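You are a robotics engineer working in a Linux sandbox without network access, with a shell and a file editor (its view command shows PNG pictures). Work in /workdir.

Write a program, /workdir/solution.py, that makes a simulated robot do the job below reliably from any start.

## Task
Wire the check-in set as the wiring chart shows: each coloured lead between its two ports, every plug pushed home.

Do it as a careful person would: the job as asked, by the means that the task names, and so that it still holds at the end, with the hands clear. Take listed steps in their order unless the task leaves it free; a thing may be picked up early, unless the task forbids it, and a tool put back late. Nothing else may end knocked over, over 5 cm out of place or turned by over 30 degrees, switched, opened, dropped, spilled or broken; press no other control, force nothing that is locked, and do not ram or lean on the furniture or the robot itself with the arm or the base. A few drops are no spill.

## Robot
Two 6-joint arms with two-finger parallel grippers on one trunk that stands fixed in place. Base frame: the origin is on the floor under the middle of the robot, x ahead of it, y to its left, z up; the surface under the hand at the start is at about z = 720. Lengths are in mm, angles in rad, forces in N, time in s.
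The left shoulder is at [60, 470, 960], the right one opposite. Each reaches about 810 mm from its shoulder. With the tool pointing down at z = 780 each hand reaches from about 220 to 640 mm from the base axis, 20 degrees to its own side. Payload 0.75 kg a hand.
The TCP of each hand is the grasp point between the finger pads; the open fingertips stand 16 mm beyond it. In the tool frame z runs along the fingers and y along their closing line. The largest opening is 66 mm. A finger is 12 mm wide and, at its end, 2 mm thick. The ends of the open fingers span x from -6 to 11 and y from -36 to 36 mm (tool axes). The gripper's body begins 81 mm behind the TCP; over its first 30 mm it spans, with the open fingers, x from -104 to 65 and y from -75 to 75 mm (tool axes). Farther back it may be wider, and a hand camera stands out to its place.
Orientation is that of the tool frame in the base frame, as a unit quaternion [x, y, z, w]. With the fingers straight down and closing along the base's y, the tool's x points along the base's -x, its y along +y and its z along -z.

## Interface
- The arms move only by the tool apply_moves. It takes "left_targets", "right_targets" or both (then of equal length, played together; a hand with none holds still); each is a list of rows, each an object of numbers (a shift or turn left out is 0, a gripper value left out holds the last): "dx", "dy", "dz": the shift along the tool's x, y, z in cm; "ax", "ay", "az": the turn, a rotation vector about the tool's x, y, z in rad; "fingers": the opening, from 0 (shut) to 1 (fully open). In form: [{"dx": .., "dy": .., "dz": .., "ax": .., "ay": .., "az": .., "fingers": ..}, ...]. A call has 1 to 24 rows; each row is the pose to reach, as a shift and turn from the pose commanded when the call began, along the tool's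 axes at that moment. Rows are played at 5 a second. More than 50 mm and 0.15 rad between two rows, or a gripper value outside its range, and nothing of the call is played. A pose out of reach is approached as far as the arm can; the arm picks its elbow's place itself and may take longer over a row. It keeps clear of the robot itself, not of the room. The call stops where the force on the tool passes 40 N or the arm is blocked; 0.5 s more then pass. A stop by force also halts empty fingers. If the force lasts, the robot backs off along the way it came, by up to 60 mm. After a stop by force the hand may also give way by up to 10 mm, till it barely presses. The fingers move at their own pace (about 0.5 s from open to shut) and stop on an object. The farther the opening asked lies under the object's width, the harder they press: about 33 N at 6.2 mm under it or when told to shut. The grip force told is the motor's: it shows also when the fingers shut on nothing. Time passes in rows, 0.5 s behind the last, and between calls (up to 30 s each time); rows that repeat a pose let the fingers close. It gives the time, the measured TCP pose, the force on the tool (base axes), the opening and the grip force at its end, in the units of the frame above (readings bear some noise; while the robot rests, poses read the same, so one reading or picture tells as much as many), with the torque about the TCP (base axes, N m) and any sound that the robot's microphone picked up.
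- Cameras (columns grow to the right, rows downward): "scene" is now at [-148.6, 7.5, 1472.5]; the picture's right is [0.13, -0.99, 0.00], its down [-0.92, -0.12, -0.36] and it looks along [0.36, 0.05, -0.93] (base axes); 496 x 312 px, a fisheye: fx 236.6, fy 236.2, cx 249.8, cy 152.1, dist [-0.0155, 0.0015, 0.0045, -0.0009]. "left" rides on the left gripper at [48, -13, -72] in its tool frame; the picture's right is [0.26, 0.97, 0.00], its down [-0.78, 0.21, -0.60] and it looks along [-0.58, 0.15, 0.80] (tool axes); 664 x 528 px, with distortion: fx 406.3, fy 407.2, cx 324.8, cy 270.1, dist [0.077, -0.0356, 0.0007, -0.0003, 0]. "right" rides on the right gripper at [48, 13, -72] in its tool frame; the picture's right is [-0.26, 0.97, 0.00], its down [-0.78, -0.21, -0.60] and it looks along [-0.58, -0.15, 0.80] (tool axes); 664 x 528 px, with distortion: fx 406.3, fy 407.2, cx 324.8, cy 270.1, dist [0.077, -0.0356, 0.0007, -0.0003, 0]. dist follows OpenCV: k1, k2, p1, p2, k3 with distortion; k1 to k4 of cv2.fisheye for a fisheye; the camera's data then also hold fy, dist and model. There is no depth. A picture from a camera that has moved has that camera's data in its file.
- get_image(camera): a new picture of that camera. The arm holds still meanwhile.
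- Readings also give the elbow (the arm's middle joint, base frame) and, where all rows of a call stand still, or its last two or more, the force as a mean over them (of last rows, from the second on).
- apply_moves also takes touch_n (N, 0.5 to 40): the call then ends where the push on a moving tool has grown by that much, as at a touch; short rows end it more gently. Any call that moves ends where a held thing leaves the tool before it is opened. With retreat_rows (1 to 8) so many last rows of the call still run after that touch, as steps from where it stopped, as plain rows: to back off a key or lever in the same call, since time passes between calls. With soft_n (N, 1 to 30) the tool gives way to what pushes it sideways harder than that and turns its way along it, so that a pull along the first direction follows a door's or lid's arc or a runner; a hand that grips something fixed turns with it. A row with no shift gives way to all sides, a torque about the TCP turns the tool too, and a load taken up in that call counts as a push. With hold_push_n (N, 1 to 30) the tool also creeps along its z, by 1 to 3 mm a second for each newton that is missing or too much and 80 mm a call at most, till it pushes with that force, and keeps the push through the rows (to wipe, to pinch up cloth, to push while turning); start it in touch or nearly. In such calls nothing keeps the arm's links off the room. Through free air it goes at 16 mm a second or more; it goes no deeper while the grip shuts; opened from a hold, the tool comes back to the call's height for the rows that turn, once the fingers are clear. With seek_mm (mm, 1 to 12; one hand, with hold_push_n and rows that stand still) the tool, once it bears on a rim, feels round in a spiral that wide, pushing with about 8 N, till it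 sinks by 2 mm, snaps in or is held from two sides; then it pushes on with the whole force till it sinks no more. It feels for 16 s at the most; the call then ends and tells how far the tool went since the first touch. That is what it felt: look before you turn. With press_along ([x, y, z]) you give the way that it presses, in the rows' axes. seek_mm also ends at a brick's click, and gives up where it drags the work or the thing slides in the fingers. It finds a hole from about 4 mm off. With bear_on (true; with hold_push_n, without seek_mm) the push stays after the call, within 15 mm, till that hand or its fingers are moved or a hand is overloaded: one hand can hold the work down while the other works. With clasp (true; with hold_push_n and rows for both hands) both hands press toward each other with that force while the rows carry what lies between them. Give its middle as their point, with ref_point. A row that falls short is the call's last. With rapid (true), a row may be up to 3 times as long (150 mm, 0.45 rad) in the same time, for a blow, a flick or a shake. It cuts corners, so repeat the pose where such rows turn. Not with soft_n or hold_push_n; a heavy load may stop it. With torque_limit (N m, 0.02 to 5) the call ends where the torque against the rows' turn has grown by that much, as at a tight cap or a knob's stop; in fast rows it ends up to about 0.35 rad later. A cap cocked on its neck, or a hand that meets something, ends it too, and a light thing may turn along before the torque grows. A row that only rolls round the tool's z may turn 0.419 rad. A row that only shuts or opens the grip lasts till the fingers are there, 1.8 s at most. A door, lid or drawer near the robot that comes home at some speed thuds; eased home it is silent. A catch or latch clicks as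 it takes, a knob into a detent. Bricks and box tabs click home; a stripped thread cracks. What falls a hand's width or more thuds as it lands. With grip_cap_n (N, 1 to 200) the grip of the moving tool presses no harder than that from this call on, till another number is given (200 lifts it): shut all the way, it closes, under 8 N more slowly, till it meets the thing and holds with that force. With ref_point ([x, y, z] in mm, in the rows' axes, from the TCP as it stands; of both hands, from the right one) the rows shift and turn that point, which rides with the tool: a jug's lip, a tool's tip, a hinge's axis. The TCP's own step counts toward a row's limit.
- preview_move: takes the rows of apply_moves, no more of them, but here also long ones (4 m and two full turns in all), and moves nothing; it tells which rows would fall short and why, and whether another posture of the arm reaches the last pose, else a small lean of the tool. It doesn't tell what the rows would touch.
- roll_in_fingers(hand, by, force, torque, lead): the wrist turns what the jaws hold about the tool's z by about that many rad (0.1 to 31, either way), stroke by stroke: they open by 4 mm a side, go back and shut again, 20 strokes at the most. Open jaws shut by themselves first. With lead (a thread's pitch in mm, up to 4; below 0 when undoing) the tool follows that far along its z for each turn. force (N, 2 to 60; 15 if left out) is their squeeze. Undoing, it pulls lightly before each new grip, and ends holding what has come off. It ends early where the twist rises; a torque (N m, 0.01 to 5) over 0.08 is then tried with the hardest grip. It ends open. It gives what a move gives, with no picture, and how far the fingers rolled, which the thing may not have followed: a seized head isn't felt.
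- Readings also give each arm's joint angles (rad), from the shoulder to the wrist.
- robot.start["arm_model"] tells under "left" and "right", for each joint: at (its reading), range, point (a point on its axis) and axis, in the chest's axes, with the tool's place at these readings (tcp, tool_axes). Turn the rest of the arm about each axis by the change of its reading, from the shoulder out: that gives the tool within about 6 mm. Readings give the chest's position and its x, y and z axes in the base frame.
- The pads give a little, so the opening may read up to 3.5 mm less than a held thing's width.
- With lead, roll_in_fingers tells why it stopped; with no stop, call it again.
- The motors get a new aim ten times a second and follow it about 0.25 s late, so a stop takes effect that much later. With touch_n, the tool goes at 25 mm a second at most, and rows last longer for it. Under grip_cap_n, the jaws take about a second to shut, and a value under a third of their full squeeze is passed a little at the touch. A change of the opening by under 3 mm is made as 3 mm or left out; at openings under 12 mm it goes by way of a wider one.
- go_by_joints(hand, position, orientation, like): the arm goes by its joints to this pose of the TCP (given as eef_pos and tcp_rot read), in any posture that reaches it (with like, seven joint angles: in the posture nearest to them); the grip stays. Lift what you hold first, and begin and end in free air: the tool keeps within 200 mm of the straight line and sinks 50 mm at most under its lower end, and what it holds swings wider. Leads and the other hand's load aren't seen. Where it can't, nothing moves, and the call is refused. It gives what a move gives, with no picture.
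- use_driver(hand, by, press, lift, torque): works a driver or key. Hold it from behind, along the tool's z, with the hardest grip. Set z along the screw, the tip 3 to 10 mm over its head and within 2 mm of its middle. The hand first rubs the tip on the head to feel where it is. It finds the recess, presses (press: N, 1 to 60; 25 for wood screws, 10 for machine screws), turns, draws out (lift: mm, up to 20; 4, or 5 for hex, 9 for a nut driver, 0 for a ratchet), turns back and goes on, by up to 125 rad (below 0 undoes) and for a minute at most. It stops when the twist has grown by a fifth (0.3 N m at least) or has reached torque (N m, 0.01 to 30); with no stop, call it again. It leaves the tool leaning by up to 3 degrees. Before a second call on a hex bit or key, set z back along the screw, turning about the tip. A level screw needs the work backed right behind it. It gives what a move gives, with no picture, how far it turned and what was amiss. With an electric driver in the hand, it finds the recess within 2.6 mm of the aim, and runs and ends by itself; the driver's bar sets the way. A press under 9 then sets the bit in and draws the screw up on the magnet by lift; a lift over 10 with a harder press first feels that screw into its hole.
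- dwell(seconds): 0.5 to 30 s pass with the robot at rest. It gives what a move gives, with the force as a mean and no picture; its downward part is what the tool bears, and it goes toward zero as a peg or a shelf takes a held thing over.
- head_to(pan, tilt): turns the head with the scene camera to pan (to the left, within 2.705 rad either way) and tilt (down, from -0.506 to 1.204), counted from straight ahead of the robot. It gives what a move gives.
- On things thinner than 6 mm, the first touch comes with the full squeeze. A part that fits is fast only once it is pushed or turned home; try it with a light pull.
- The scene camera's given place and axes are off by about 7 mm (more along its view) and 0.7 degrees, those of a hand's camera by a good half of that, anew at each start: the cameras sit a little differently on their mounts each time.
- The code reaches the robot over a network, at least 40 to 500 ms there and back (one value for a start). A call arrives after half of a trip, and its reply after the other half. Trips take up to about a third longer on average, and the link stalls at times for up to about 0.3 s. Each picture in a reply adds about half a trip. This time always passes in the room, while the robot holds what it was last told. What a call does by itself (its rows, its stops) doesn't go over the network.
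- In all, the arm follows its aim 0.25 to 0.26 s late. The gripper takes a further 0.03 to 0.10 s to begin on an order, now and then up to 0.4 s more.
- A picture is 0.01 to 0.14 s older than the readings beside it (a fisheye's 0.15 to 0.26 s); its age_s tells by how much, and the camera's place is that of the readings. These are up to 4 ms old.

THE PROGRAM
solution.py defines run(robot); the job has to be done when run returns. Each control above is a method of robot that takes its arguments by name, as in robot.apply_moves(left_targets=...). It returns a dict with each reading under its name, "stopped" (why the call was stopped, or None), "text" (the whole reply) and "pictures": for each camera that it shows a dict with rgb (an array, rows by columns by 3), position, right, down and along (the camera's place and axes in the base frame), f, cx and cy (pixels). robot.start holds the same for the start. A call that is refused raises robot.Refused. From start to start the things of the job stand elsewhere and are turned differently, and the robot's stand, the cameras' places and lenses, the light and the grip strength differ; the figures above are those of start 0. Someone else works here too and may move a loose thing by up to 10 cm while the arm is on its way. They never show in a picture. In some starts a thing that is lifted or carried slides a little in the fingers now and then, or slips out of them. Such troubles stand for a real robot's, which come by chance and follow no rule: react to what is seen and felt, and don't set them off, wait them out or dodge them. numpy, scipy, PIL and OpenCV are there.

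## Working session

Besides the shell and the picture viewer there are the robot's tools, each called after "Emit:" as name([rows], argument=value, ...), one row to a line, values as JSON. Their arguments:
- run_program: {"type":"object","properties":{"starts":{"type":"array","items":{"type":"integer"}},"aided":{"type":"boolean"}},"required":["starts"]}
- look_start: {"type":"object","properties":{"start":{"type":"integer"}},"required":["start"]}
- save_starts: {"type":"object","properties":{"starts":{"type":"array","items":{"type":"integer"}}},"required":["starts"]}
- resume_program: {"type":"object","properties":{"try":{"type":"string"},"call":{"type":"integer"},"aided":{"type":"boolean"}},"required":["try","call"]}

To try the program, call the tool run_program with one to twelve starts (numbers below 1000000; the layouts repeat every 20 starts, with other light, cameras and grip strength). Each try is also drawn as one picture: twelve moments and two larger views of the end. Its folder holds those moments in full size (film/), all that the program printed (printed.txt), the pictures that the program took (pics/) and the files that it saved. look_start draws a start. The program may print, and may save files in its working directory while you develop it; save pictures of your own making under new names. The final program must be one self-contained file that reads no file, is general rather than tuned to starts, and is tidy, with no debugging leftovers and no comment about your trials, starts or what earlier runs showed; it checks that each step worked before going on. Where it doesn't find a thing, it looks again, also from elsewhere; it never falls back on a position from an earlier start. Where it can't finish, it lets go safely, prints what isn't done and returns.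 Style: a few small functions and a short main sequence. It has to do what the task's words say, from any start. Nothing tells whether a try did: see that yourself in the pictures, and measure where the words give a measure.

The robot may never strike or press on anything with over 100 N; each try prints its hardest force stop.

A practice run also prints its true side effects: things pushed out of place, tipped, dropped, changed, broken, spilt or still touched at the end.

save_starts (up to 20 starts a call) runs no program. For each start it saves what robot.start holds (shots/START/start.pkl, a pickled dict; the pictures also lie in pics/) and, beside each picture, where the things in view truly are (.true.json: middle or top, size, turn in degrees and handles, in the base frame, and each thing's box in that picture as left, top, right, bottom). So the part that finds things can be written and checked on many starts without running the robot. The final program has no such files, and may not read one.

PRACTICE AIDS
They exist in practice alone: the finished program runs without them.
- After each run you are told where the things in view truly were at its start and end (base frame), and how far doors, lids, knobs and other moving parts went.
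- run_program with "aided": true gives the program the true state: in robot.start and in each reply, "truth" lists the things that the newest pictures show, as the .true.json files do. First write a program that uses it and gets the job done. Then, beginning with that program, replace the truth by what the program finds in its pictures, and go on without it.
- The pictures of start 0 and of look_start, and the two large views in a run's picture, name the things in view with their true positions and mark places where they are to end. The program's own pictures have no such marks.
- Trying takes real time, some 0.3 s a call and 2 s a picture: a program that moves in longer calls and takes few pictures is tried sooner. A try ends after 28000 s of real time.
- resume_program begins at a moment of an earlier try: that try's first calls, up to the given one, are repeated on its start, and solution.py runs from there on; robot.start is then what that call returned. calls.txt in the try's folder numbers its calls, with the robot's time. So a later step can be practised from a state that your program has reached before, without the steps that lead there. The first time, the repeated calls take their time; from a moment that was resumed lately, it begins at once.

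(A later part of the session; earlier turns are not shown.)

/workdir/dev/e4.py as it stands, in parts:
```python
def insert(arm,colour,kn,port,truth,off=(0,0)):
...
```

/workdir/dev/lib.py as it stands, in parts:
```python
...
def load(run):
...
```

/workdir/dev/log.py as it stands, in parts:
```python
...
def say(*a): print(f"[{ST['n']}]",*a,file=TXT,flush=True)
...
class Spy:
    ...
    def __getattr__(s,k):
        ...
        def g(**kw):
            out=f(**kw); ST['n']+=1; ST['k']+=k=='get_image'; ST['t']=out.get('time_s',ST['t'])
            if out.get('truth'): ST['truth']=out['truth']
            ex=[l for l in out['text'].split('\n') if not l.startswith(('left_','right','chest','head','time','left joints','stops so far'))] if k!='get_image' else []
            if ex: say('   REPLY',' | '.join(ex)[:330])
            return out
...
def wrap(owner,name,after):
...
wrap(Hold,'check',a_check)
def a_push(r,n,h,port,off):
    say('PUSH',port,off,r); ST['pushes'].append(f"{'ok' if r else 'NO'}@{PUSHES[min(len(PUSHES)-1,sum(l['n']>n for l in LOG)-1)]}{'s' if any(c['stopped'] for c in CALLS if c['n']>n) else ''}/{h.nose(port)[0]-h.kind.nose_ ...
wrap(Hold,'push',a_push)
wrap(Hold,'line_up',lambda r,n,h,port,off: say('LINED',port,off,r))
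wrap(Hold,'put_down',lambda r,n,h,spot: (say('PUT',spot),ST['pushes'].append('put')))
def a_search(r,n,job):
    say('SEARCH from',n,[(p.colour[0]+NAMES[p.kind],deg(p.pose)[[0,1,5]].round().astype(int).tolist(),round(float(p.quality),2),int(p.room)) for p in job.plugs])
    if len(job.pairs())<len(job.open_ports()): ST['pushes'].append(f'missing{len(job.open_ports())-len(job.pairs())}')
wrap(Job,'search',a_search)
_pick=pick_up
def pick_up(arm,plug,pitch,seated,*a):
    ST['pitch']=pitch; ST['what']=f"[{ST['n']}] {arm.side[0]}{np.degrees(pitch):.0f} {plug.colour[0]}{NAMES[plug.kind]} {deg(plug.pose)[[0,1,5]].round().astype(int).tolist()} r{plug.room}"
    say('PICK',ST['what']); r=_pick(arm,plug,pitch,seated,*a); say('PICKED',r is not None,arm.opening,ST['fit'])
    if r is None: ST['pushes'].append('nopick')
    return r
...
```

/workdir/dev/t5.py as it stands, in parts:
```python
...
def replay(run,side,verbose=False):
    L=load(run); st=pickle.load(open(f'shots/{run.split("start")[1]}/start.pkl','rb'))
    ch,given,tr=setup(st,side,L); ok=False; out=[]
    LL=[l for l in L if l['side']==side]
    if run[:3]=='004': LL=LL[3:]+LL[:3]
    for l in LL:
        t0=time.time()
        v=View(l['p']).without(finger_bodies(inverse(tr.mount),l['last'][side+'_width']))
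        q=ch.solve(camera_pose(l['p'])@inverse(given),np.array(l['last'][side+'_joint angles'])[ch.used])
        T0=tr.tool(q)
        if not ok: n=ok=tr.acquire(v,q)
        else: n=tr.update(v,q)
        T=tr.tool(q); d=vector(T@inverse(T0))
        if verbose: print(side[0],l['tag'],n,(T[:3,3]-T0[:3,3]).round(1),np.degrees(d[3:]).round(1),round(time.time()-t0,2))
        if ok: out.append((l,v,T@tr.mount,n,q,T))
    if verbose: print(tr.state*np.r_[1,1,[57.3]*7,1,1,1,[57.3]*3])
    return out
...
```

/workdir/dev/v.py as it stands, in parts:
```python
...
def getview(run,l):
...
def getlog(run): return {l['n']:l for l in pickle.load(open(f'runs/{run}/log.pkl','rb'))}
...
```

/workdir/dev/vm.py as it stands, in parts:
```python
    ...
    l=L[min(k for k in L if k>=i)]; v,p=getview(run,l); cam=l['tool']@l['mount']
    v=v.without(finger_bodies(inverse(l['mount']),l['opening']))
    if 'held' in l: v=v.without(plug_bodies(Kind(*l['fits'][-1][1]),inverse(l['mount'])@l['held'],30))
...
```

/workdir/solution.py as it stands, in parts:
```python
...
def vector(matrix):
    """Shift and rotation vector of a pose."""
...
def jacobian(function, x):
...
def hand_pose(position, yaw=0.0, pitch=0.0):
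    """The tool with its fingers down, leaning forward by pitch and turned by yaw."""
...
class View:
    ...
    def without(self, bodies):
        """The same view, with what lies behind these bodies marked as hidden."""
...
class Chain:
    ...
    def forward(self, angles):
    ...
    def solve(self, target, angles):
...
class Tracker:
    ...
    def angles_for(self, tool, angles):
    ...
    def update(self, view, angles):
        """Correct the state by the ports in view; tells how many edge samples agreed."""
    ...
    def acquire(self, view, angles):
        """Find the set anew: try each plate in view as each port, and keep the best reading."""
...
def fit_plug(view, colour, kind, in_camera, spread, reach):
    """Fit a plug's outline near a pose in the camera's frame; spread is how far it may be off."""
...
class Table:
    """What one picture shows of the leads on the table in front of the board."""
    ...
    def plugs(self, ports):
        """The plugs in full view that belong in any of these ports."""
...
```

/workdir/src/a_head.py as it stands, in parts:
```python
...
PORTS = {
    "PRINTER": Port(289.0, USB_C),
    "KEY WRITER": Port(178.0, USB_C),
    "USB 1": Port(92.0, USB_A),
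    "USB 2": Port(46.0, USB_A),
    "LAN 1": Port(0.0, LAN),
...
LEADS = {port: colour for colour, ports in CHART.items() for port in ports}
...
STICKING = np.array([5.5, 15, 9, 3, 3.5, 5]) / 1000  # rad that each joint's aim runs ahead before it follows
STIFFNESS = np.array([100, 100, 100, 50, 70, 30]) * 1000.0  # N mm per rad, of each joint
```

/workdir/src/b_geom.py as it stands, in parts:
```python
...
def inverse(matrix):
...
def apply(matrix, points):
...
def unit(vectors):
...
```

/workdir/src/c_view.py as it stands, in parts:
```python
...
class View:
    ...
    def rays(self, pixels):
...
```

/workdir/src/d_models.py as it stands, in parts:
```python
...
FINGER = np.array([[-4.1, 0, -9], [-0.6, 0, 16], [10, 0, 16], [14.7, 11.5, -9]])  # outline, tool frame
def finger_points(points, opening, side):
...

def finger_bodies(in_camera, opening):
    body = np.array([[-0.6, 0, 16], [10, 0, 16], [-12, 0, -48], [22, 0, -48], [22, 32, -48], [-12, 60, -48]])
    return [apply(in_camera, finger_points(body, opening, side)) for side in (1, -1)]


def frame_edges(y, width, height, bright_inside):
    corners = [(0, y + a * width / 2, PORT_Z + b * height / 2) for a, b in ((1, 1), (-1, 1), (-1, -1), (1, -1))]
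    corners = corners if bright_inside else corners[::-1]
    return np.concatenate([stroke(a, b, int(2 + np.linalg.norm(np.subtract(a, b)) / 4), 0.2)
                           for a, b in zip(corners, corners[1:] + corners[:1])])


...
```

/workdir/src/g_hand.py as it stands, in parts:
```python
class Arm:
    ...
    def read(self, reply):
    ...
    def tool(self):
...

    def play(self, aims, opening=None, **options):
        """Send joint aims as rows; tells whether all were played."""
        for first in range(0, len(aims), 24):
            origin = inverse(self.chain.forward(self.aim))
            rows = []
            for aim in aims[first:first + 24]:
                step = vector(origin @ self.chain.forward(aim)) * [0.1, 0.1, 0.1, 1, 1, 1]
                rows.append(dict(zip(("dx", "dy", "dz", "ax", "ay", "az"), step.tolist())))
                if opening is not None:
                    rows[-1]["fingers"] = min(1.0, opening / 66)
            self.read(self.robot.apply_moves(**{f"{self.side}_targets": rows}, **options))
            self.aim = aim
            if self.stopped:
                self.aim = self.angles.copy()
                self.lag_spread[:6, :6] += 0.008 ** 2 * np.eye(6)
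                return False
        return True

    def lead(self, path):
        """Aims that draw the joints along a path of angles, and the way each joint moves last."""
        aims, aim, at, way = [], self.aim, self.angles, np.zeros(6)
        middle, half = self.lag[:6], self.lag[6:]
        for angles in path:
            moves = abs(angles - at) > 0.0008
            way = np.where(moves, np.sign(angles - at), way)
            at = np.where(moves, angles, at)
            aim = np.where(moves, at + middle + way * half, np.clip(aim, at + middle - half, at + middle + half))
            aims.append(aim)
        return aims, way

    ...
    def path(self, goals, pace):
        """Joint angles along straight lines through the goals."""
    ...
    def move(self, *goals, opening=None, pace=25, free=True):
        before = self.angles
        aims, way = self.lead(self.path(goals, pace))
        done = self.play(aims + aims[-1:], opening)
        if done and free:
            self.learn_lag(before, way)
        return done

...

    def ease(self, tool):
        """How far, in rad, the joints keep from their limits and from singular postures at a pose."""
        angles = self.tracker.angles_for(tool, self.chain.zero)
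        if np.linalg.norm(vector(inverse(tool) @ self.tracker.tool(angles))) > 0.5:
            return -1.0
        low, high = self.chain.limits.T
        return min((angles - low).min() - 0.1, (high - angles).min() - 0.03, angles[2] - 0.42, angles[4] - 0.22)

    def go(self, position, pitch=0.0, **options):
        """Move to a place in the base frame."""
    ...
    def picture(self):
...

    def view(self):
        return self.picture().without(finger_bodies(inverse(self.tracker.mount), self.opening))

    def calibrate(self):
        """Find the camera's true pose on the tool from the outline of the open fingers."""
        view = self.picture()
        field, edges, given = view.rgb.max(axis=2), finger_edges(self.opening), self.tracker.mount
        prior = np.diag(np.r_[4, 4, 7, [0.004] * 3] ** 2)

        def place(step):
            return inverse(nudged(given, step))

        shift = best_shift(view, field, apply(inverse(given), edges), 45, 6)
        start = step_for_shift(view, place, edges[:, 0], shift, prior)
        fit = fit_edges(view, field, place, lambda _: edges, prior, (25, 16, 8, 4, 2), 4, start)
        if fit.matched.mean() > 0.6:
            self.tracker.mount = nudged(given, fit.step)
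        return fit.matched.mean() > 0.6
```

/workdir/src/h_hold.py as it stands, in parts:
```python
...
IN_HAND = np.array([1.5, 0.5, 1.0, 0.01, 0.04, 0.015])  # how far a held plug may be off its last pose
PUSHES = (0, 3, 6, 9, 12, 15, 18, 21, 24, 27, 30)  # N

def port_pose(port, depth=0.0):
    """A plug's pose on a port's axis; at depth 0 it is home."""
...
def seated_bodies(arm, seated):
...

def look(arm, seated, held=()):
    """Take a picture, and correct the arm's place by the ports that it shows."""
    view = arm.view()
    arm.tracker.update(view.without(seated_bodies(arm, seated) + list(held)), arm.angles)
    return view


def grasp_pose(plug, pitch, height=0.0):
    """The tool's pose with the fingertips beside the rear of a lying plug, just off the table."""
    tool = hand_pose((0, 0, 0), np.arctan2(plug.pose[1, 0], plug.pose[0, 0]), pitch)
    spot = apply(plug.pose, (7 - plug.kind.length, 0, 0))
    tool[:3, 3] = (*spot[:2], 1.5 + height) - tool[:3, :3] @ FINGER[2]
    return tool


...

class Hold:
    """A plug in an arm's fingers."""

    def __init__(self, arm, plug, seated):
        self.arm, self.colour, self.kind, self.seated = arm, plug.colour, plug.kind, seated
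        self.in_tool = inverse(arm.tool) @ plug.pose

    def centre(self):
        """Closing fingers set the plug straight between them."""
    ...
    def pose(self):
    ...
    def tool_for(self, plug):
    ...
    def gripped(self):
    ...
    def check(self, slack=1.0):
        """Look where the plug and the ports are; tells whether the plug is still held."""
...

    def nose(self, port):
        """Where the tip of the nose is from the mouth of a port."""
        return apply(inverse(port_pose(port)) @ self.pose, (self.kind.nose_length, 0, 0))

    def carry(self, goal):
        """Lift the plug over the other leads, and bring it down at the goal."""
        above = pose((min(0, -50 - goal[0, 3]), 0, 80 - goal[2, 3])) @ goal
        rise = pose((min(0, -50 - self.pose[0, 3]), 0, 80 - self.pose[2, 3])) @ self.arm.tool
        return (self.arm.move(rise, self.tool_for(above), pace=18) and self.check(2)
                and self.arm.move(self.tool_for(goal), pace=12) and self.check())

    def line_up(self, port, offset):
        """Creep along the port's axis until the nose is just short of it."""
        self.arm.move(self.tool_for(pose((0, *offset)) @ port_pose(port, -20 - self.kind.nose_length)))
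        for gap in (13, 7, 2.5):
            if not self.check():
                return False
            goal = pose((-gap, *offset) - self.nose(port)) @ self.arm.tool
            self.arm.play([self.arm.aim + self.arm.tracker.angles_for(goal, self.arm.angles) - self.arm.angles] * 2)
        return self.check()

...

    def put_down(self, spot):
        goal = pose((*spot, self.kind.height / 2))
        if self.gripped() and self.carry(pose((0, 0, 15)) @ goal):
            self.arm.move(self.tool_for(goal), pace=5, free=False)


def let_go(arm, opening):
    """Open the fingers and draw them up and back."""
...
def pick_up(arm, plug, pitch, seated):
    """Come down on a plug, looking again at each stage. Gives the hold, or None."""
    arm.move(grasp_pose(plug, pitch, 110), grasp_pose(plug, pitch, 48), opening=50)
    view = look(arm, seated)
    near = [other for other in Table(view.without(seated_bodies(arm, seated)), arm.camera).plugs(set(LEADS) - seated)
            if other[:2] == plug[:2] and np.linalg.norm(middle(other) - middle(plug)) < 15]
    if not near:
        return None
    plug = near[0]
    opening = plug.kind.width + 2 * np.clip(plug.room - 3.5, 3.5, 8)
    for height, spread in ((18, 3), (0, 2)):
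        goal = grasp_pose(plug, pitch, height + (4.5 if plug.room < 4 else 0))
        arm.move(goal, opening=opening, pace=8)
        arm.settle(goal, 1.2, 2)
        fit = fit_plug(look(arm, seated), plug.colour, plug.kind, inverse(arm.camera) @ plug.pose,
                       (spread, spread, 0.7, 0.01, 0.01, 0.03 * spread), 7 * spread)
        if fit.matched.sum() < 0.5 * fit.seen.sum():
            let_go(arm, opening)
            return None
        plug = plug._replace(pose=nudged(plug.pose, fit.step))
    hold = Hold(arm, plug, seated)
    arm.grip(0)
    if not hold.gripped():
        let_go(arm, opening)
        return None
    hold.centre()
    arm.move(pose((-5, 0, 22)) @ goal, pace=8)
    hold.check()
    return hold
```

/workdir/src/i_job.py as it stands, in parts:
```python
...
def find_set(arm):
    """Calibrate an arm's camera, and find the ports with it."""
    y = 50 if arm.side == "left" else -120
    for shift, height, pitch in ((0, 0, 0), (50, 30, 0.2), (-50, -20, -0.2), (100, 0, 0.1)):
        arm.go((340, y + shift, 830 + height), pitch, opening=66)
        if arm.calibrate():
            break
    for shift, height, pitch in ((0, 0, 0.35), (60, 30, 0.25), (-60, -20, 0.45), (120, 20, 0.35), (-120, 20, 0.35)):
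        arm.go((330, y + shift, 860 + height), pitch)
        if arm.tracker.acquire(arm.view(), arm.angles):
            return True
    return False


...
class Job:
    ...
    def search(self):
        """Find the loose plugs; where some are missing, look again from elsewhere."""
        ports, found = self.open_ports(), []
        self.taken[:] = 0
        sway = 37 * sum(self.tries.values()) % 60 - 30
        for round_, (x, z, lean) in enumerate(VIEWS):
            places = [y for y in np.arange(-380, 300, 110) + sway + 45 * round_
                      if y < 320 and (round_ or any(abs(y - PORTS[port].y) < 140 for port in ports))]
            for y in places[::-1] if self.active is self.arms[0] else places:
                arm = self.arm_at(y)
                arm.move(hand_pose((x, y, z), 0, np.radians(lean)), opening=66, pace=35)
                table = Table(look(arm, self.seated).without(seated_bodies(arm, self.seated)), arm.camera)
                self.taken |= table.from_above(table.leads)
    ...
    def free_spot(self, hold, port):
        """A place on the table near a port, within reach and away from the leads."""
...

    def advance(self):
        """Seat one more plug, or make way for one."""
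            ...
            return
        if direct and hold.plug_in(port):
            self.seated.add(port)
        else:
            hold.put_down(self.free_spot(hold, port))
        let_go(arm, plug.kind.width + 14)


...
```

View /workdir/tmp/a.png

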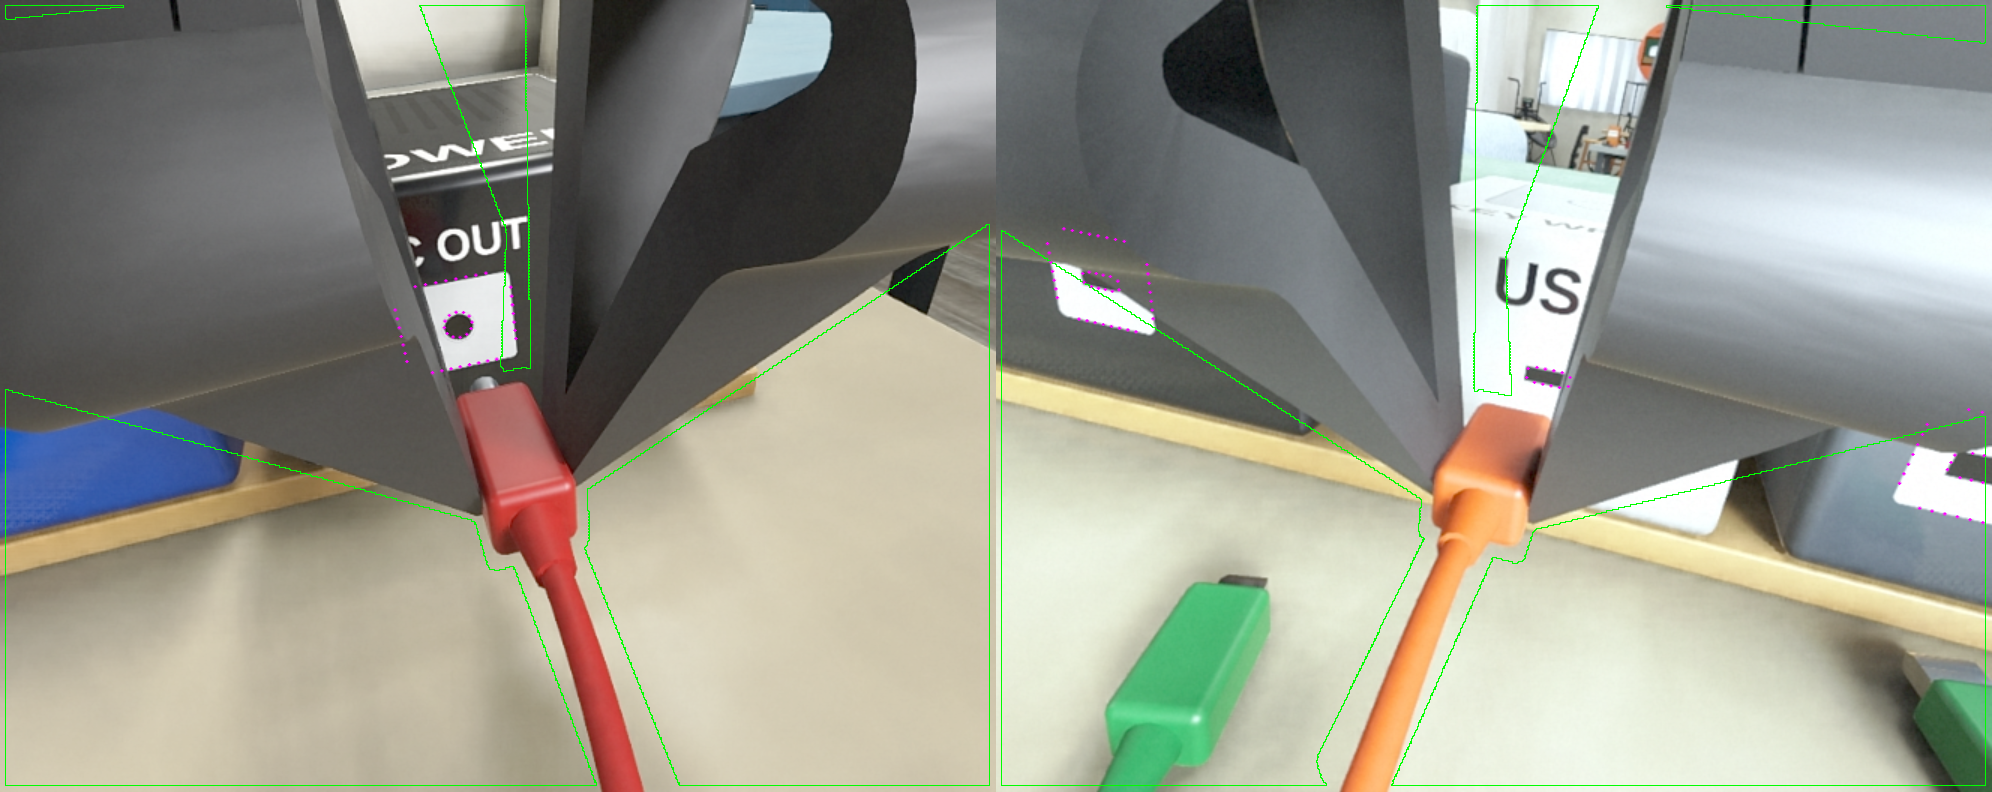

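```bash
cd /workdir && tail -32 runs/010_start0/log.txt | grep -v REPLY | cut -c1-200; python3 - <<'E'
def sub(f,a,b,n=1):
    s=open(f).read(); assert s.count(a)>=1,(f,a); open(f,'w').write(s.replace(a,b,n))
s=open('src/d_models.py').read(); a=s.index('def finger_bodies'); b=s.index('def frame_edges')
open('src/d_models.py','w').write(s[:a]+'''def finger_bodies(mount, opening):
    """Corners of both fingers in the camera's frame, first the one on the camera's side."""
    body = np.r_[FINGER, [[-12, 0, -48], [-70, 0, -60], [-70, 90, -60], [0, 75, -48], [19, 30, -48]]]
    near = np.sign(mount[1, 3])
    return [apply(inverse(mount), finger_points(body, opening, side)) for side in (near, -near)]


'''+s[b:])
sub('dev/vm.py',"inverse(l['mount']),l['opening']","l['mount'],l['opening']")
sub('dev/t5.py',"finger_bodies(inverse(tr.mount)","finger_bodies((tr.mount)")
E
python3 dev/vm.py 010_start0 302 89 44 41
```

```text
    job.advance()
    ~~~~~~~~~~~^^
  File "solution.py", line 1077, in advance
    ST['pushes']=[]; ST['what']='-'; s=set(job.seated); _adv(job); print(ST['what'],*ST['pushes'],*(job.seated-s)); say('DONE',ST['what'],*ST['pushes'],*(job.seated-s))
                                                        ~~~~^^^^^
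  File "solution.py", line 999, in advance
    hold = pick_up(self.use(arm), plug, pitch, self.seated)
  File "solution.py", line 1072, in pick_up
    say('PICK',ST['what']); r=_pick(arm,plug,pitch,seated,*a); say('PICKED',r is not None,arm.opening,ST['fit'])
                              ~~~~~^^^^^^^^^^^^^^^^^^^^^^^^^^
  File "solution.py", line 862, in pick_up
    arm.settle(goal, 1.2, 2)
    ~~~~~~~~~~^^^^^^^^^^^^^^
  File "solution.py", line 668, in settle
    if np.linalg.norm(self.tool[:3, 3] - goal[:3, 3]) < within or not self.move(goal):
                                                                      ~~~~~~~~~^^^^^^
  File "solution.py", line 660, in move
    done = self.play(aims + aims[-1:], opening)
  File "solution.py", line 1039, in g
    n=ST['n']; r=f(*a,**k); after(r,n,*a,**k); return r
                 ~^^^^^^^^
  File "solution.py", line 613, in play
    self.read(self.robot.apply_moves(**{f"{self.side}_targets": rows}, **options))
              ~~~~~~~~~~~~~~~~~~~~~~^^^^^^^^^^^^^^^^^^^^^^^^^^^^^^^^^^^^^^^^^^^^^
  File "solution.py", line 1030, in g
    out=f(**kw); ST['n']+=1; ST['t']=out.get('time_s',ST['t'])
           ~~~~~~~~~~~~^^
Refused: row 1 steps farther than a row can; nothing moved
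```

View /workdir/tmp/a.png

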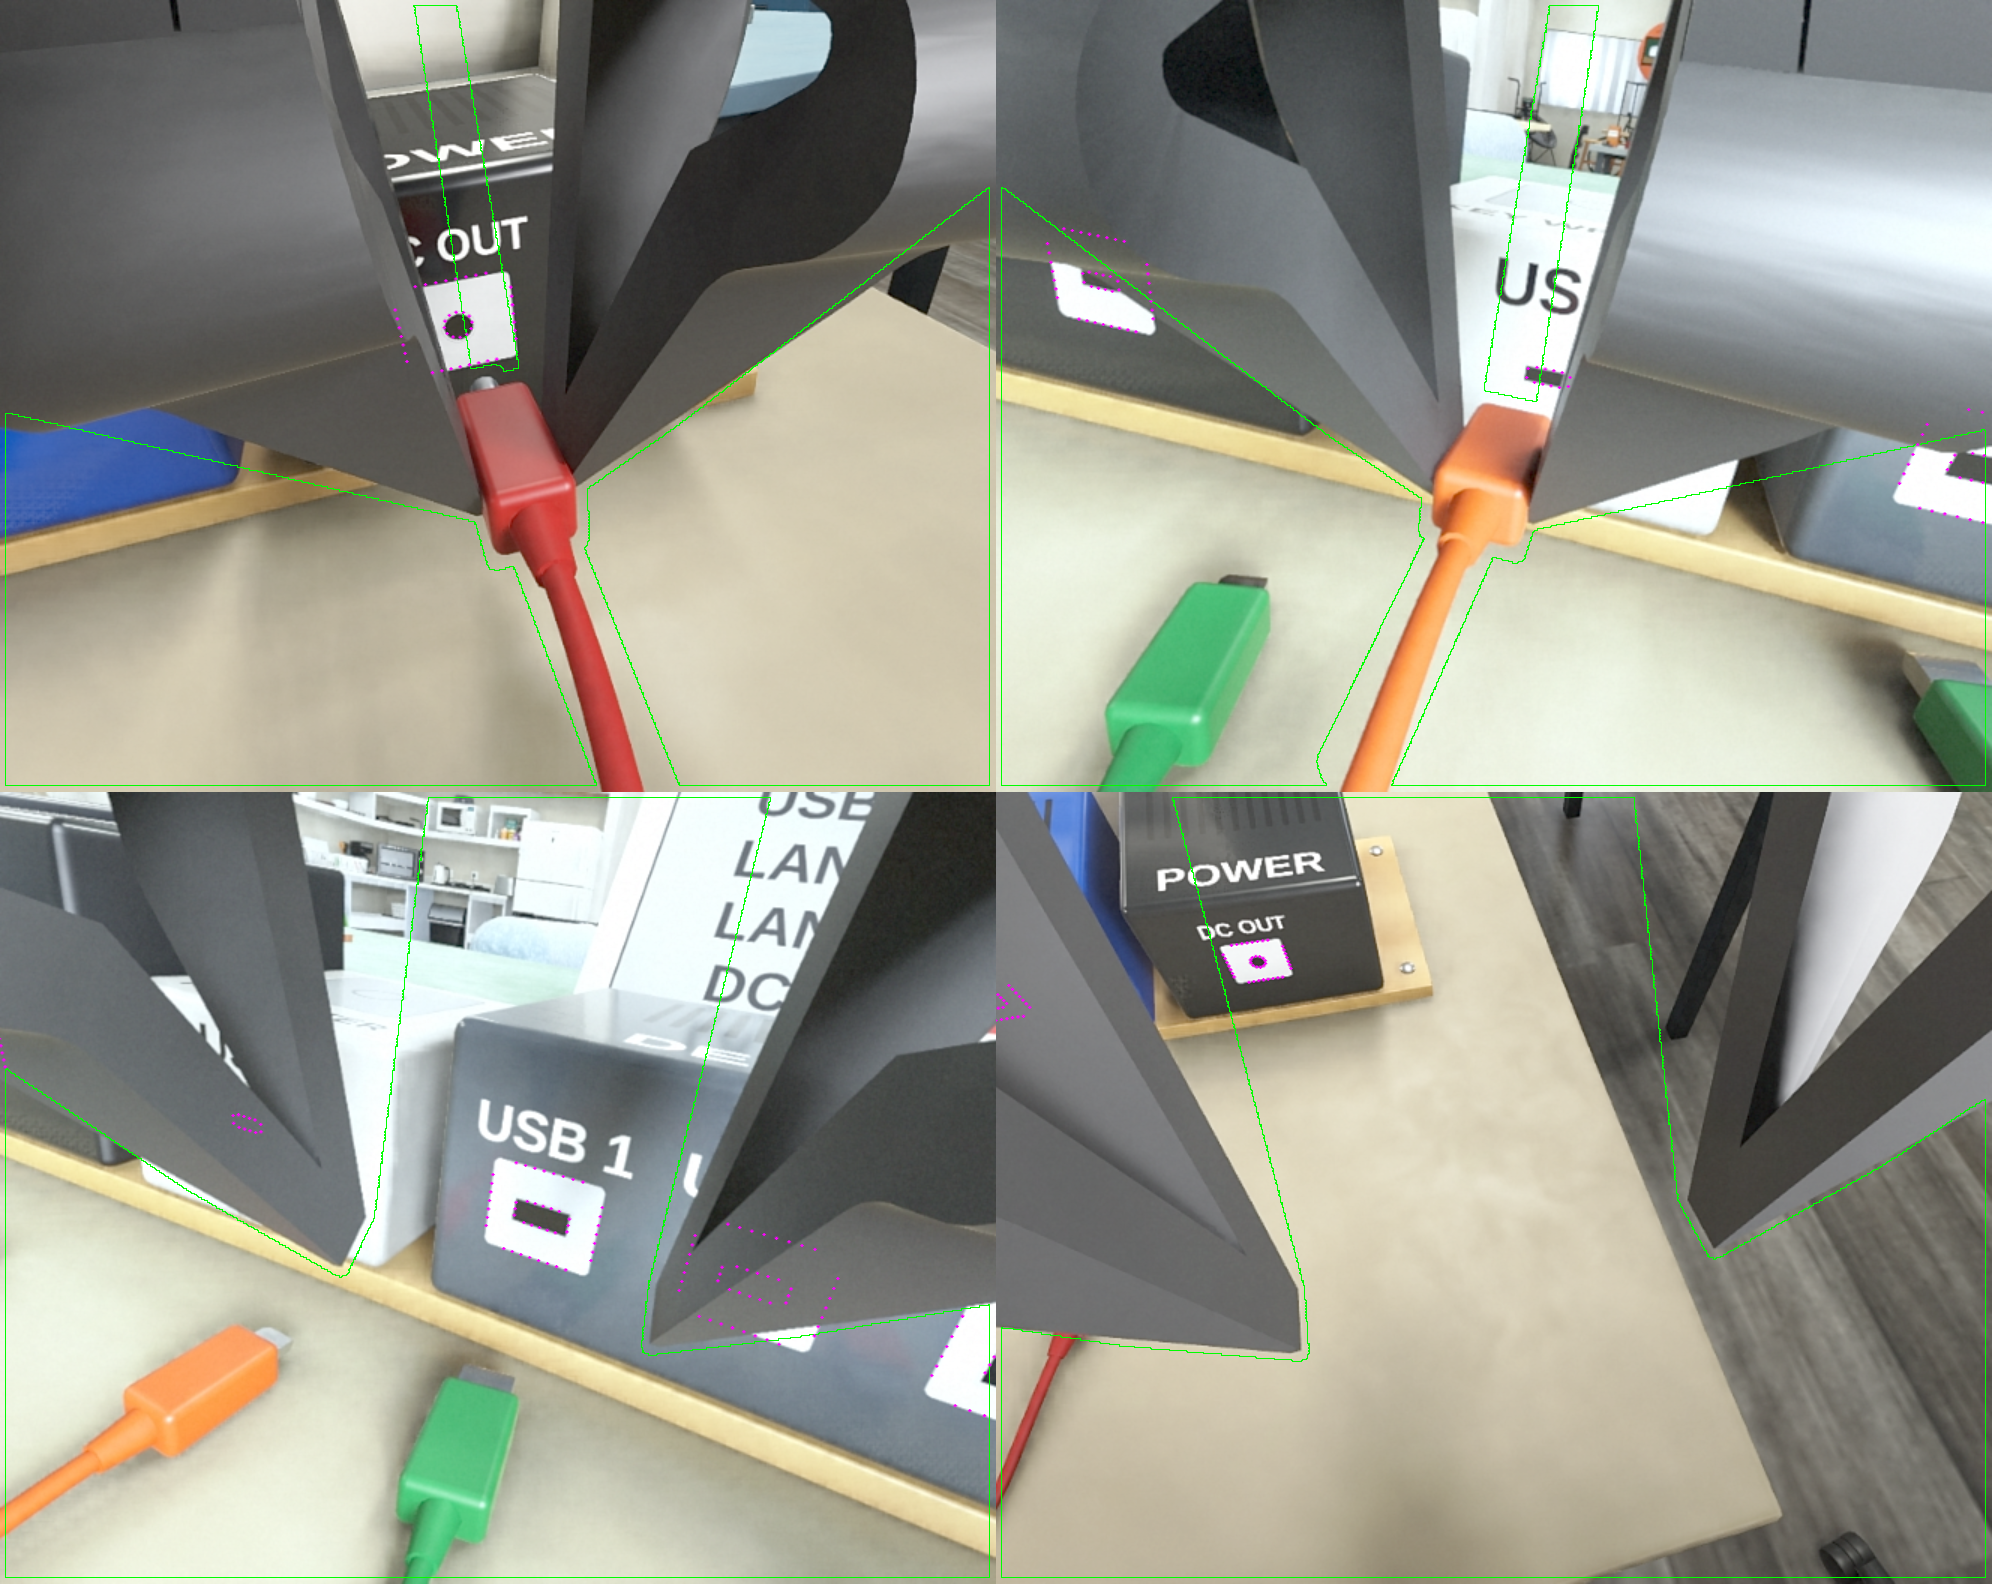

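```bash
cd /workdir && sed -i 's/body = np.r_\[FINGER, .*/body = np.r_[FINGER, [[-11, 0, -59], [-11, 110, -59], [-12, 62, -48], [22, 32, -48]]]/' src/d_models.py && python3 dev/vm.py 010_start0 302 89 44 41 && python3 -c "
import cv2;i=cv2.imread('/workdir/tmp/a.png');cv2.imwrite('/workdir/tmp/a.png',cv2.resize(i,None,fx=.6,fy=.6,interpolation=cv2.INTER_AREA))"; grep -v REPLY runs/010_start0/log.txt | grep -B8 Traceback | cut -c1-250; python3 - <<'E'
import pickle,numpy as np
np.set_printoptions(precision=3,suppress=True)
C=pickle.load(open('/workdir/runs/010_start0/calls.pkl','rb'))
for c in C[-4:]: print(c['n'],c['side'],c['aims'][-1],c['q'],c['lag'],c['tool'][:3,3],c['stopped'])
E
```

```text
[490] PICKED False 49.7 (15, 48)
[490] DONE [488] l30 gC [-49, 222, 13] r16 nopick
[520] SEARCH from 490 [('oC', [-71, 178, 0], 1.0, 16), ('oA', [-42, 9, -10], 1.0, 16), ('bLAN', [-64, -22, 5], 1.0, 16), ('rDC', [-35, -107, 17], 1.0, 16), ('bLAN', [-57, -155, 2], 0.97, 16), ('gA', [-22, 92, 11], 0.95, 16), ('gC', [-48, 222, 13], 0.
[521] PICK [521] r30 bLAN [-57, -155, 2] r16
[523] PICKED False 50.0 (51, 51)
[523] DONE [521] r30 bLAN [-57, -155, 2] r16 nopick
[553] SEARCH from 523 [('bLAN', [-56, -154, 2], 1.0, 16), ('oA', [-41, 9, -10], 1.0, 16), ('oC', [-71, 178, 0], 1.0, 16), ('gA', [-23, 92, 12], 0.98, 16), ('gC', [-48, 222, 12], 0.98, 16), ('rDC', [-36, -107, 17], 0.98, 16), ('bLAN', [-64, -23, 5], 0
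[553] PICK [553] r30 bLAN [-64, -23, 5] r16
Traceback (most recent call last):
552 right [ 0.15  -0.04   2.183  0.112  1.174  0.197] [ 0.146 -0.026  2.177  0.119  1.159  0.194] [ 0.004 -0.005 -0.007  0.007  0.013  0.002  0.005  0.009  0.011  0.002
  0.003  0.003] [-203.687 -362.594  180.454] None
554 right [ 0.914  0.722  1.523 -0.587  0.664  1.368] [ 0.904  0.726  1.515 -0.602  0.668  1.368] [ 0.005 -0.005 -0.005 -0.     0.016  0.005  0.005  0.009  0.011  0.002
  0.003  0.003] [-81.226 -29.319  65.46 ] None
557 right [ 0.652  1.544 -0.081  0.38   2.088  3.839] [ 0.895  1.23   0.515 -0.339  1.705  2.257] [ 0.007 -0.011 -0.004  0.016 -0.001 -0.002  0.005  0.008  0.011  0.002
  0.003  0.003] [-77.763 -34.624  57.305] None
558 right [ 0.428  1.649 -0.197  1.     2.241  5.261] [ 0.885  1.229  0.559 -0.414  1.646  2.248] [-0.212  0.242 -0.44   0.651  0.311  1.462  0.01   0.02   0.016  0.005
  0.004  0.009] [-61.23  -44.894  50.464] None
```

View /workdir/tmp/a.png

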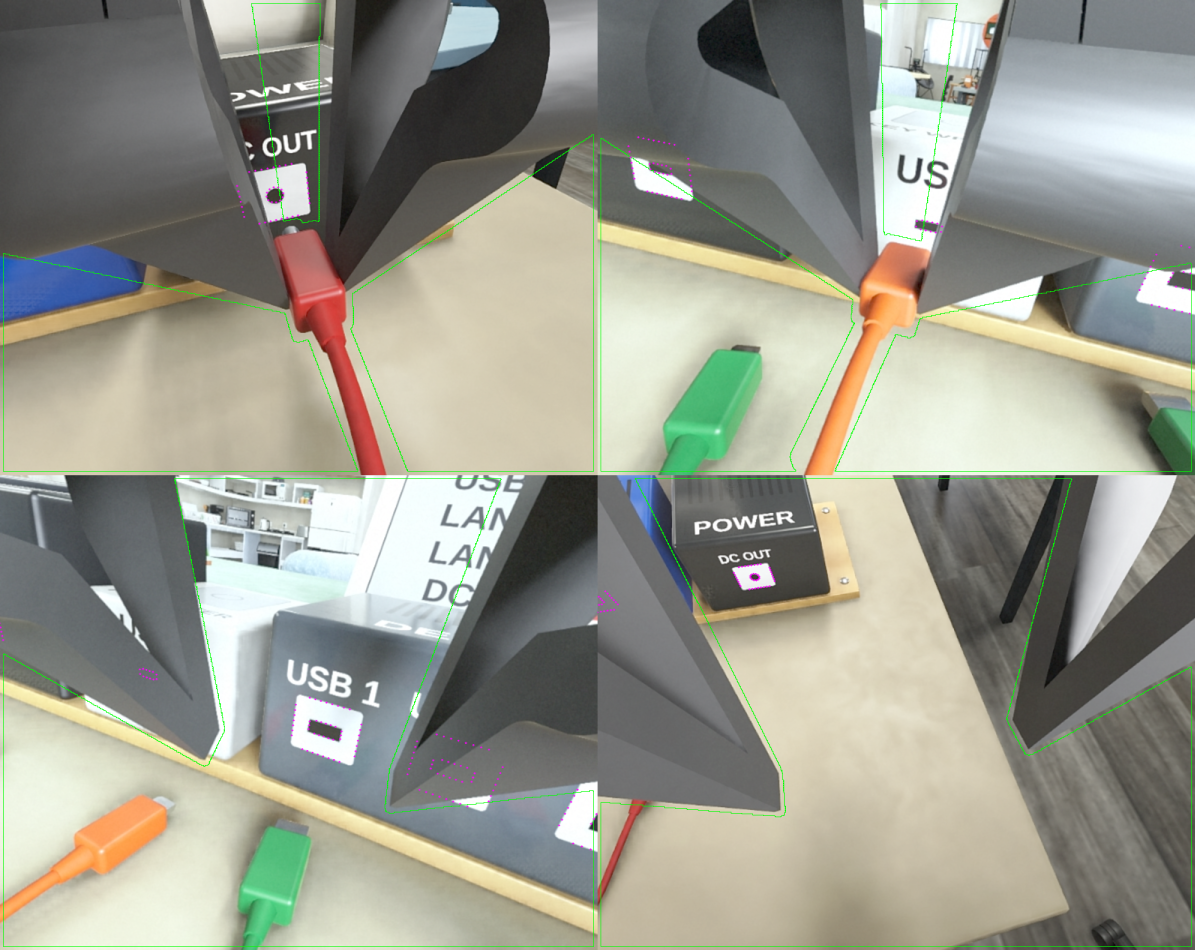

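```bash
cd /workdir && grep -n '^\[55[5-8]\]' runs/010_start0/log.txt | cut -c1-420; cat > dev/fing3.py <<'E'
import sys; sys.path.insert(0,'dev')
from v import *
from scipy.optimize import least_squares
run='010_start0'; L=getlog(run)
def px(p): return np.array([663.5,527.5])-(np.array(p,float)+.5)/1.5
data=[(302,1,[(440,368),(372,182),(310,3)]),(302,-1,[(548,400),(553,200),(558,3)]),(41,1,[(304,498),(150,250),(2,14)]),(41,-1,[(692,408),(722,200),(752,3)])]
def res(x):
    out=[]
    for n,side,pts in data:
        l=L[n]; v,_=getview(run,l); E=apply(inverse(l['mount']),finger_points(np.array([[x[0],x[1],16],[x[2],x[3],-30]]),l['opening'],side*np.sign(l['mount'][1,3])))
        nrm=unit(np.cross(*E)); out+=list(v.rays([px(p) for p in pts])@nrm*406)
    return out
r=least_squares(res,[-.6,0,-7,0]); print(r.x,r.fun)
E
python3 dev/fing3.py
```

```text
243:[556]    REPLY stops so far: 3, the hardest at 40 N
244:[557]    REPLY stops so far: 3, the hardest at 40 N
245:[558]    REPLY stops so far: 3, the hardest at 40 N
[ -0.42  -0.07 -23.67   7.6 ] [  1.27   1.73   4.46   3.79  -0.38  -4.6    1.48  -5.5  -12.15   0.89  -3.68  -7.86]
```

```bash
cd /workdir && sed -i 's/body = np.r_\[FINGER, .*/body = np.r_[FINGER[1:], [[-38, 11, -59], [-38, 150, -59], [-12, 62, -48], [22, 32, -48]]]/' src/d_models.py && python3 - <<'E'
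def sub(f,a,b,n=1):
    s=open(f).read(); assert s.count(a)>=1,(f,a); open(f,'w').write(s.replace(a,b,n))
def between(f,a,b,new):
    s=open(f).read(); i=s.index(a); j=s.index(b,i) if b else len(s); open(f,'w').write(s[:i]+new+s[j:])
sub('src/a_head.py','[100, 100, 100, 50, 70, 30]','[80, 80, 80, 50, 60, 30]')
between('src/g_hand.py','    def play(','    def lead(','''    def play(self, aims, opening=None, rapid=False):
        """Send joint aims as rows, with rows between where they lie far apart; tells whether all were played."""
        limit, queue = np.array([42, 0.13]) * (3 if rapid else 1), [self.aim]
        for aim in aims:
            step = vector(inverse(self.chain.forward(queue[-1])) @ self.chain.forward(aim))
            count = int(max(np.linalg.norm(step.reshape(2, 3), axis=1) / limit)) + 1
            queue += list(np.linspace(queue[-1], aim, count + 1)[1:])
        for first in range(1, len(queue), 24):
            origin, rows = inverse(self.chain.forward(self.aim)), []
            for self.aim in queue[first:first + 24]:
                step = vector(origin @ self.chain.forward(self.aim)) * [0.1, 0.1, 0.1, 1, 1, 1]
                rows.append(dict(zip(("dx", "dy", "dz", "ax", "ay", "az"), step.tolist())))
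                if opening is not None:
                    rows[-1]["fingers"] = min(1.0, opening / 66)
            self.read(self.robot.apply_moves(**{f"{self.side}_targets": rows}, rapid=rapid))
            if self.stopped:
                self.aim = self.angles.copy()
                self.lag_spread[:6, :6] += 0.008 ** 2 * np.eye(6)
                return False
        self.aim = self.chain.solve(self.chain.forward(self.aim), self.angles)
        return True

''')
sub('src/g_hand.py','''            for self.aim in queue[first:first + 24]:
                step = vector(origin @ self.chain.forward(self.aim))''','''            for aim in queue[first:first + 24]:
                step = vector(origin @ self.chain.forward(aim))''')
sub('src/g_hand.py','''rapid=rapid))
''','''rapid=rapid))
            self.aim = aim
''')
sub('src/g_hand.py','''        aims, way = self.lead(self.path(goals, pace))
        done = self.play(aims + aims[-1:], opening)
        if done and free:''','''        path = self.path(goals, pace)
        if not self.reaches(goals[-1], path[-1]):
            return False
        aims, way = self.lead(path)
        done = self.play(aims + aims[-1:], opening)
        if done and free and abs(self.aim - self.angles).max() < 0.06:''')
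between('src/g_hand.py','    def ease(','    def go(','''    def reaches(self, tool, angles):
        low, high = self.chain.limits.T
        return all((low < angles) & (angles < high)) and abs(vector(inverse(tool) @ self.tracker.tool(angles))).max() < 0.5

    def ease(self, tool):
        """How far, in rad, the joints keep from the shoulder's limit and from singular postures at a pose."""
        angles = self.tracker.angles_for(tool, self.chain.zero)
        if not self.reaches(tool, angles):
            return -1.0
        return min(self.chain.limits[1, 1] - 0.03 - angles[1], angles[2] - 0.42, angles[4] - 0.22)

''')
between('src/g_hand.py','    def view(','    def calibrate(','''    def fingers(self):
        return finger_bodies(self.tracker.mount, self.opening)

''')
sub('src/i_job.py','arm.tracker.acquire(arm.view(), arm.angles)','arm.tracker.acquire(arm.picture().without(arm.fingers()), arm.angles)')
sub('src/i_job.py','Table(look(arm, self.seated).without(seated_bodies(arm, self.seated)), arm.camera)','look_at_table(arm, self.seated)')
sub('src/h_hold.py','PUSHES = (0, 3, 6, 9, 12, 15, 18, 21, 24, 27, 30)  # N','PUSHES = (3, 6, 10, 14, 19, 25, 32, 40)  # N')
between('src/h_hold.py','def look(','def grasp_pose','''def look(arm, seated, held=()):
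    """Take a picture, and correct the arm's place by the ports that it shows."""
    near, far = arm.fingers()
    view = arm.picture().without([near])
    arm.tracker.update(view.without([far, *held, *seated_bodies(arm, seated)]), arm.angles)
    return view


def look_at_table(arm, seated):
    return Table(look(arm, seated).without(arm.fingers() + seated_bodies(arm, seated)), arm.camera)


''')
between('src/h_hold.py','    def line_up(','    def put_down(','''    def insert(self, port, offset):
        """Creep along the port's axis into its mouth, and push until the plug snaps home or proves stuck."""
        arm, axis = self.arm, pose((0, *offset)) @ port_pose(port)
        if not (arm.move(self.tool_for(axis @ pose((-20 - self.kind.nose_length, 0, 0)))) and self.check()):
            return False
        slide = Slide(arm, axis[:3, 3])
        for count, depth in enumerate(np.arange(-18, 2.1, 1.4)):
            slide.advance(self.tip(), depth)
            if count in (3, 7, 10) and not self.check():
                return False
        tip, snapped = self.tip(), False
        for force in PUSHES:
            slide.press(tip, force)
            snapped = any("snap" in sound or "click" in sound for sound in arm.sounds)
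            if not self.check() or snapped or (force >= 14 and self.depth() < 1.6):
                break
        arm.play([arm.angles + arm.lag[:6]] * 2)
        return snapped

    def plug_in(self, port):
        waiting = port_pose(port, -32 - self.kind.nose_length)
        if not self.carry(waiting):
            return False
        for offset in ((0, 0), (0, 0), (0, 0.8), (0, -0.8)):
            if self.insert(port, offset):
                return True
            if not self.gripped() or self.depth() > 2.5:
                return None
            self.arm.move(pose((-12, 0, 0)) @ self.arm.tool, pace=3, free=False)
            if not (self.arm.move(self.tool_for(waiting)) and self.check()):
                return False
        return False

''')
between('src/h_hold.py','    def nose(','    def carry(','''    def tip(self):
        """The tip of the nose, in the tool's frame."""
        return apply(self.in_tool, (self.kind.nose_length, 0, 0))

    def depth(self):
        return apply(self.arm.tool, self.tip())[0]

''')
sub('src/h_hold.py','class Hold:','''class Slide:
    """Keeps a point of the tool on a port's axis while it goes forward. The joints keep the lag that
    they have and never turn back; the arm is so soft that a push is an aim far beyond the port."""

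    def __init__(self, arm, mouth):
        self.arm, self.mouth = arm, mouth
        self.lag, self.turn, self.drift = arm.aim - arm.angles, arm.tool[:3, :3], np.zeros(3)

    def aim(self, tip, depth, gain):
        self.drift[1:] += gain * (self.mouth - apply(self.arm.tool, tip))[1:]
        goal = pose(self.mouth + self.drift + (depth, 0, 0) - self.turn @ tip)
        goal[:3, :3] = self.turn
        return self.arm.tracker.angles_for(goal, self.arm.angles) + self.lag

    def advance(self, tip, depth):
        self.arm.play([self.aim(tip, depth, 0.35)] * 2)

    def press(self, tip, force):
        place, slopes = jacobian(lambda angles: apply(self.arm.tracker.tool(angles), tip), self.arm.angles)
        aim = self.aim(tip, place[0] + 1.5, 1.0) + slopes.T @ (force, 0, -0.05 * force) / STIFFNESS
        self.arm.play([aim] * 2, rapid=True)


class Hold:''')
between('src/h_hold.py','''    arm.move(grasp_pose(plug, pitch, 110)''','''    if not near:''','''    hover = grasp_pose(plug._replace(pose=plug.pose @ pose((-20, 0, 0))), pitch, 42)
    if not arm.move(pose((0, 0, 60)) @ hover, hover, opening=56):
        return None
    near = [other for other in look_at_table(arm, seated).plugs(set(LEADS) - seated)
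            if other[:2] == plug[:2] and np.linalg.norm(other.pose[:3, 3] - plug.pose[:3, 3]) < 15]
''')
sub('src/i_job.py','''        if direct and hold.plug_in(port):
            self.seated.add(port)
        else:
            hold.put_down(self.free_spot(hold, port))
        let_go(arm, plug.kind.width + 14)
''','''        done = direct and hold.plug_in(port)
        if done is False:
            hold.put_down(self.free_spot(hold, port))
        let_go(arm, plug.kind.width + 14)
        if done is not False:
            self.seated.add(port)
            self.measure(port)
''')
sub('src/i_job.py','''    def advance(self):''','''    def measure(self, port):
        arm = self.active
        arm.move(hand_pose((-85, PORTS[port].y, 85), 0, np.radians(20)), opening=66)
        return fit_plug(look(arm, self.seated), LEADS[port], PORTS[port].kind, inverse(arm.camera) @ port_pose(port),
                        (3, 0.5, 0.3, 0.01, 0.03, 0.02), 15)

    def advance(self):''')
s=open('dev/log.py').read()
s=s.replace("if not l.startswith(('left_','right','chest','head','time','left joints','stops so far'))","if not l.startswith(('left_','right_','chest','head','time','left joints','right joints','stops so far'))")
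i=s.index('def a_push'); j=s.index("wrap(Hold,'put_down'")
s=s[:i]+'''def a_push(r,n,h,port,off):
    say('INSERT',port,off,r); ST['pushes'].append(f"{'ok' if r else 'NO'}@{ST.get('F')}{'s'*sum(bool(c['stopped']) for c in CALLS if c['n']>n)}/{h.depth()-h.kind.nose_length:.1f}")
wrap(Hold,'insert',a_push)
def a_adv(r,n,s,tip,depth):
    e=apply(s.arm.tool,tip)-s.mouth; ST['F']=0; CALLS[-1].update(e=e,depth=depth,drift=s.drift.copy())
    if depth>-8: say('   creep',round(depth,1),e,s.drift[1:])
wrap(Slide,'advance',a_adv)
def a_press(r,n,s,tip,force):
    e=apply(s.arm.tool,tip)-s.mouth; ST['F']=force; CALLS[-1].update(e=e,F=force,drift=s.drift.copy(),mouth=s.mouth); say('   press',force,e,s.drift[1:],np.degrees(Rotation.from_matrix(s.arm.tool[:3,:3]@s.turn.T).as_rotvec()))
wrap(Slide,'press',a_press)
def a_meas(r,n,job,port):
    say('MEASURE',port,r.step[:3],np.degrees(r.step[3:]),ST['fit']); ST['pushes'].append(f"x{r.step[0]:.1f}")
wrap(Job,'measure',a_meas)
'''+s[j:]
open('dev/log.py','w').write(s)
E
python3 dev/build.py dev/log.py; python3 dev/vm.py 010_start0 302 89 && python3 -c "
import cv2;i=cv2.imread('/workdir/tmp/a.png');cv2.imwrite('/workdir/tmp/a.png',cv2.resize(i,None,fx=.5,fy=.5,interpolation=cv2.INTER_AREA))"; python3 -m pyflakes solution.py 2>&1 | head
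```

```text
1136 lines
python3.13: No module named pyflakes
```

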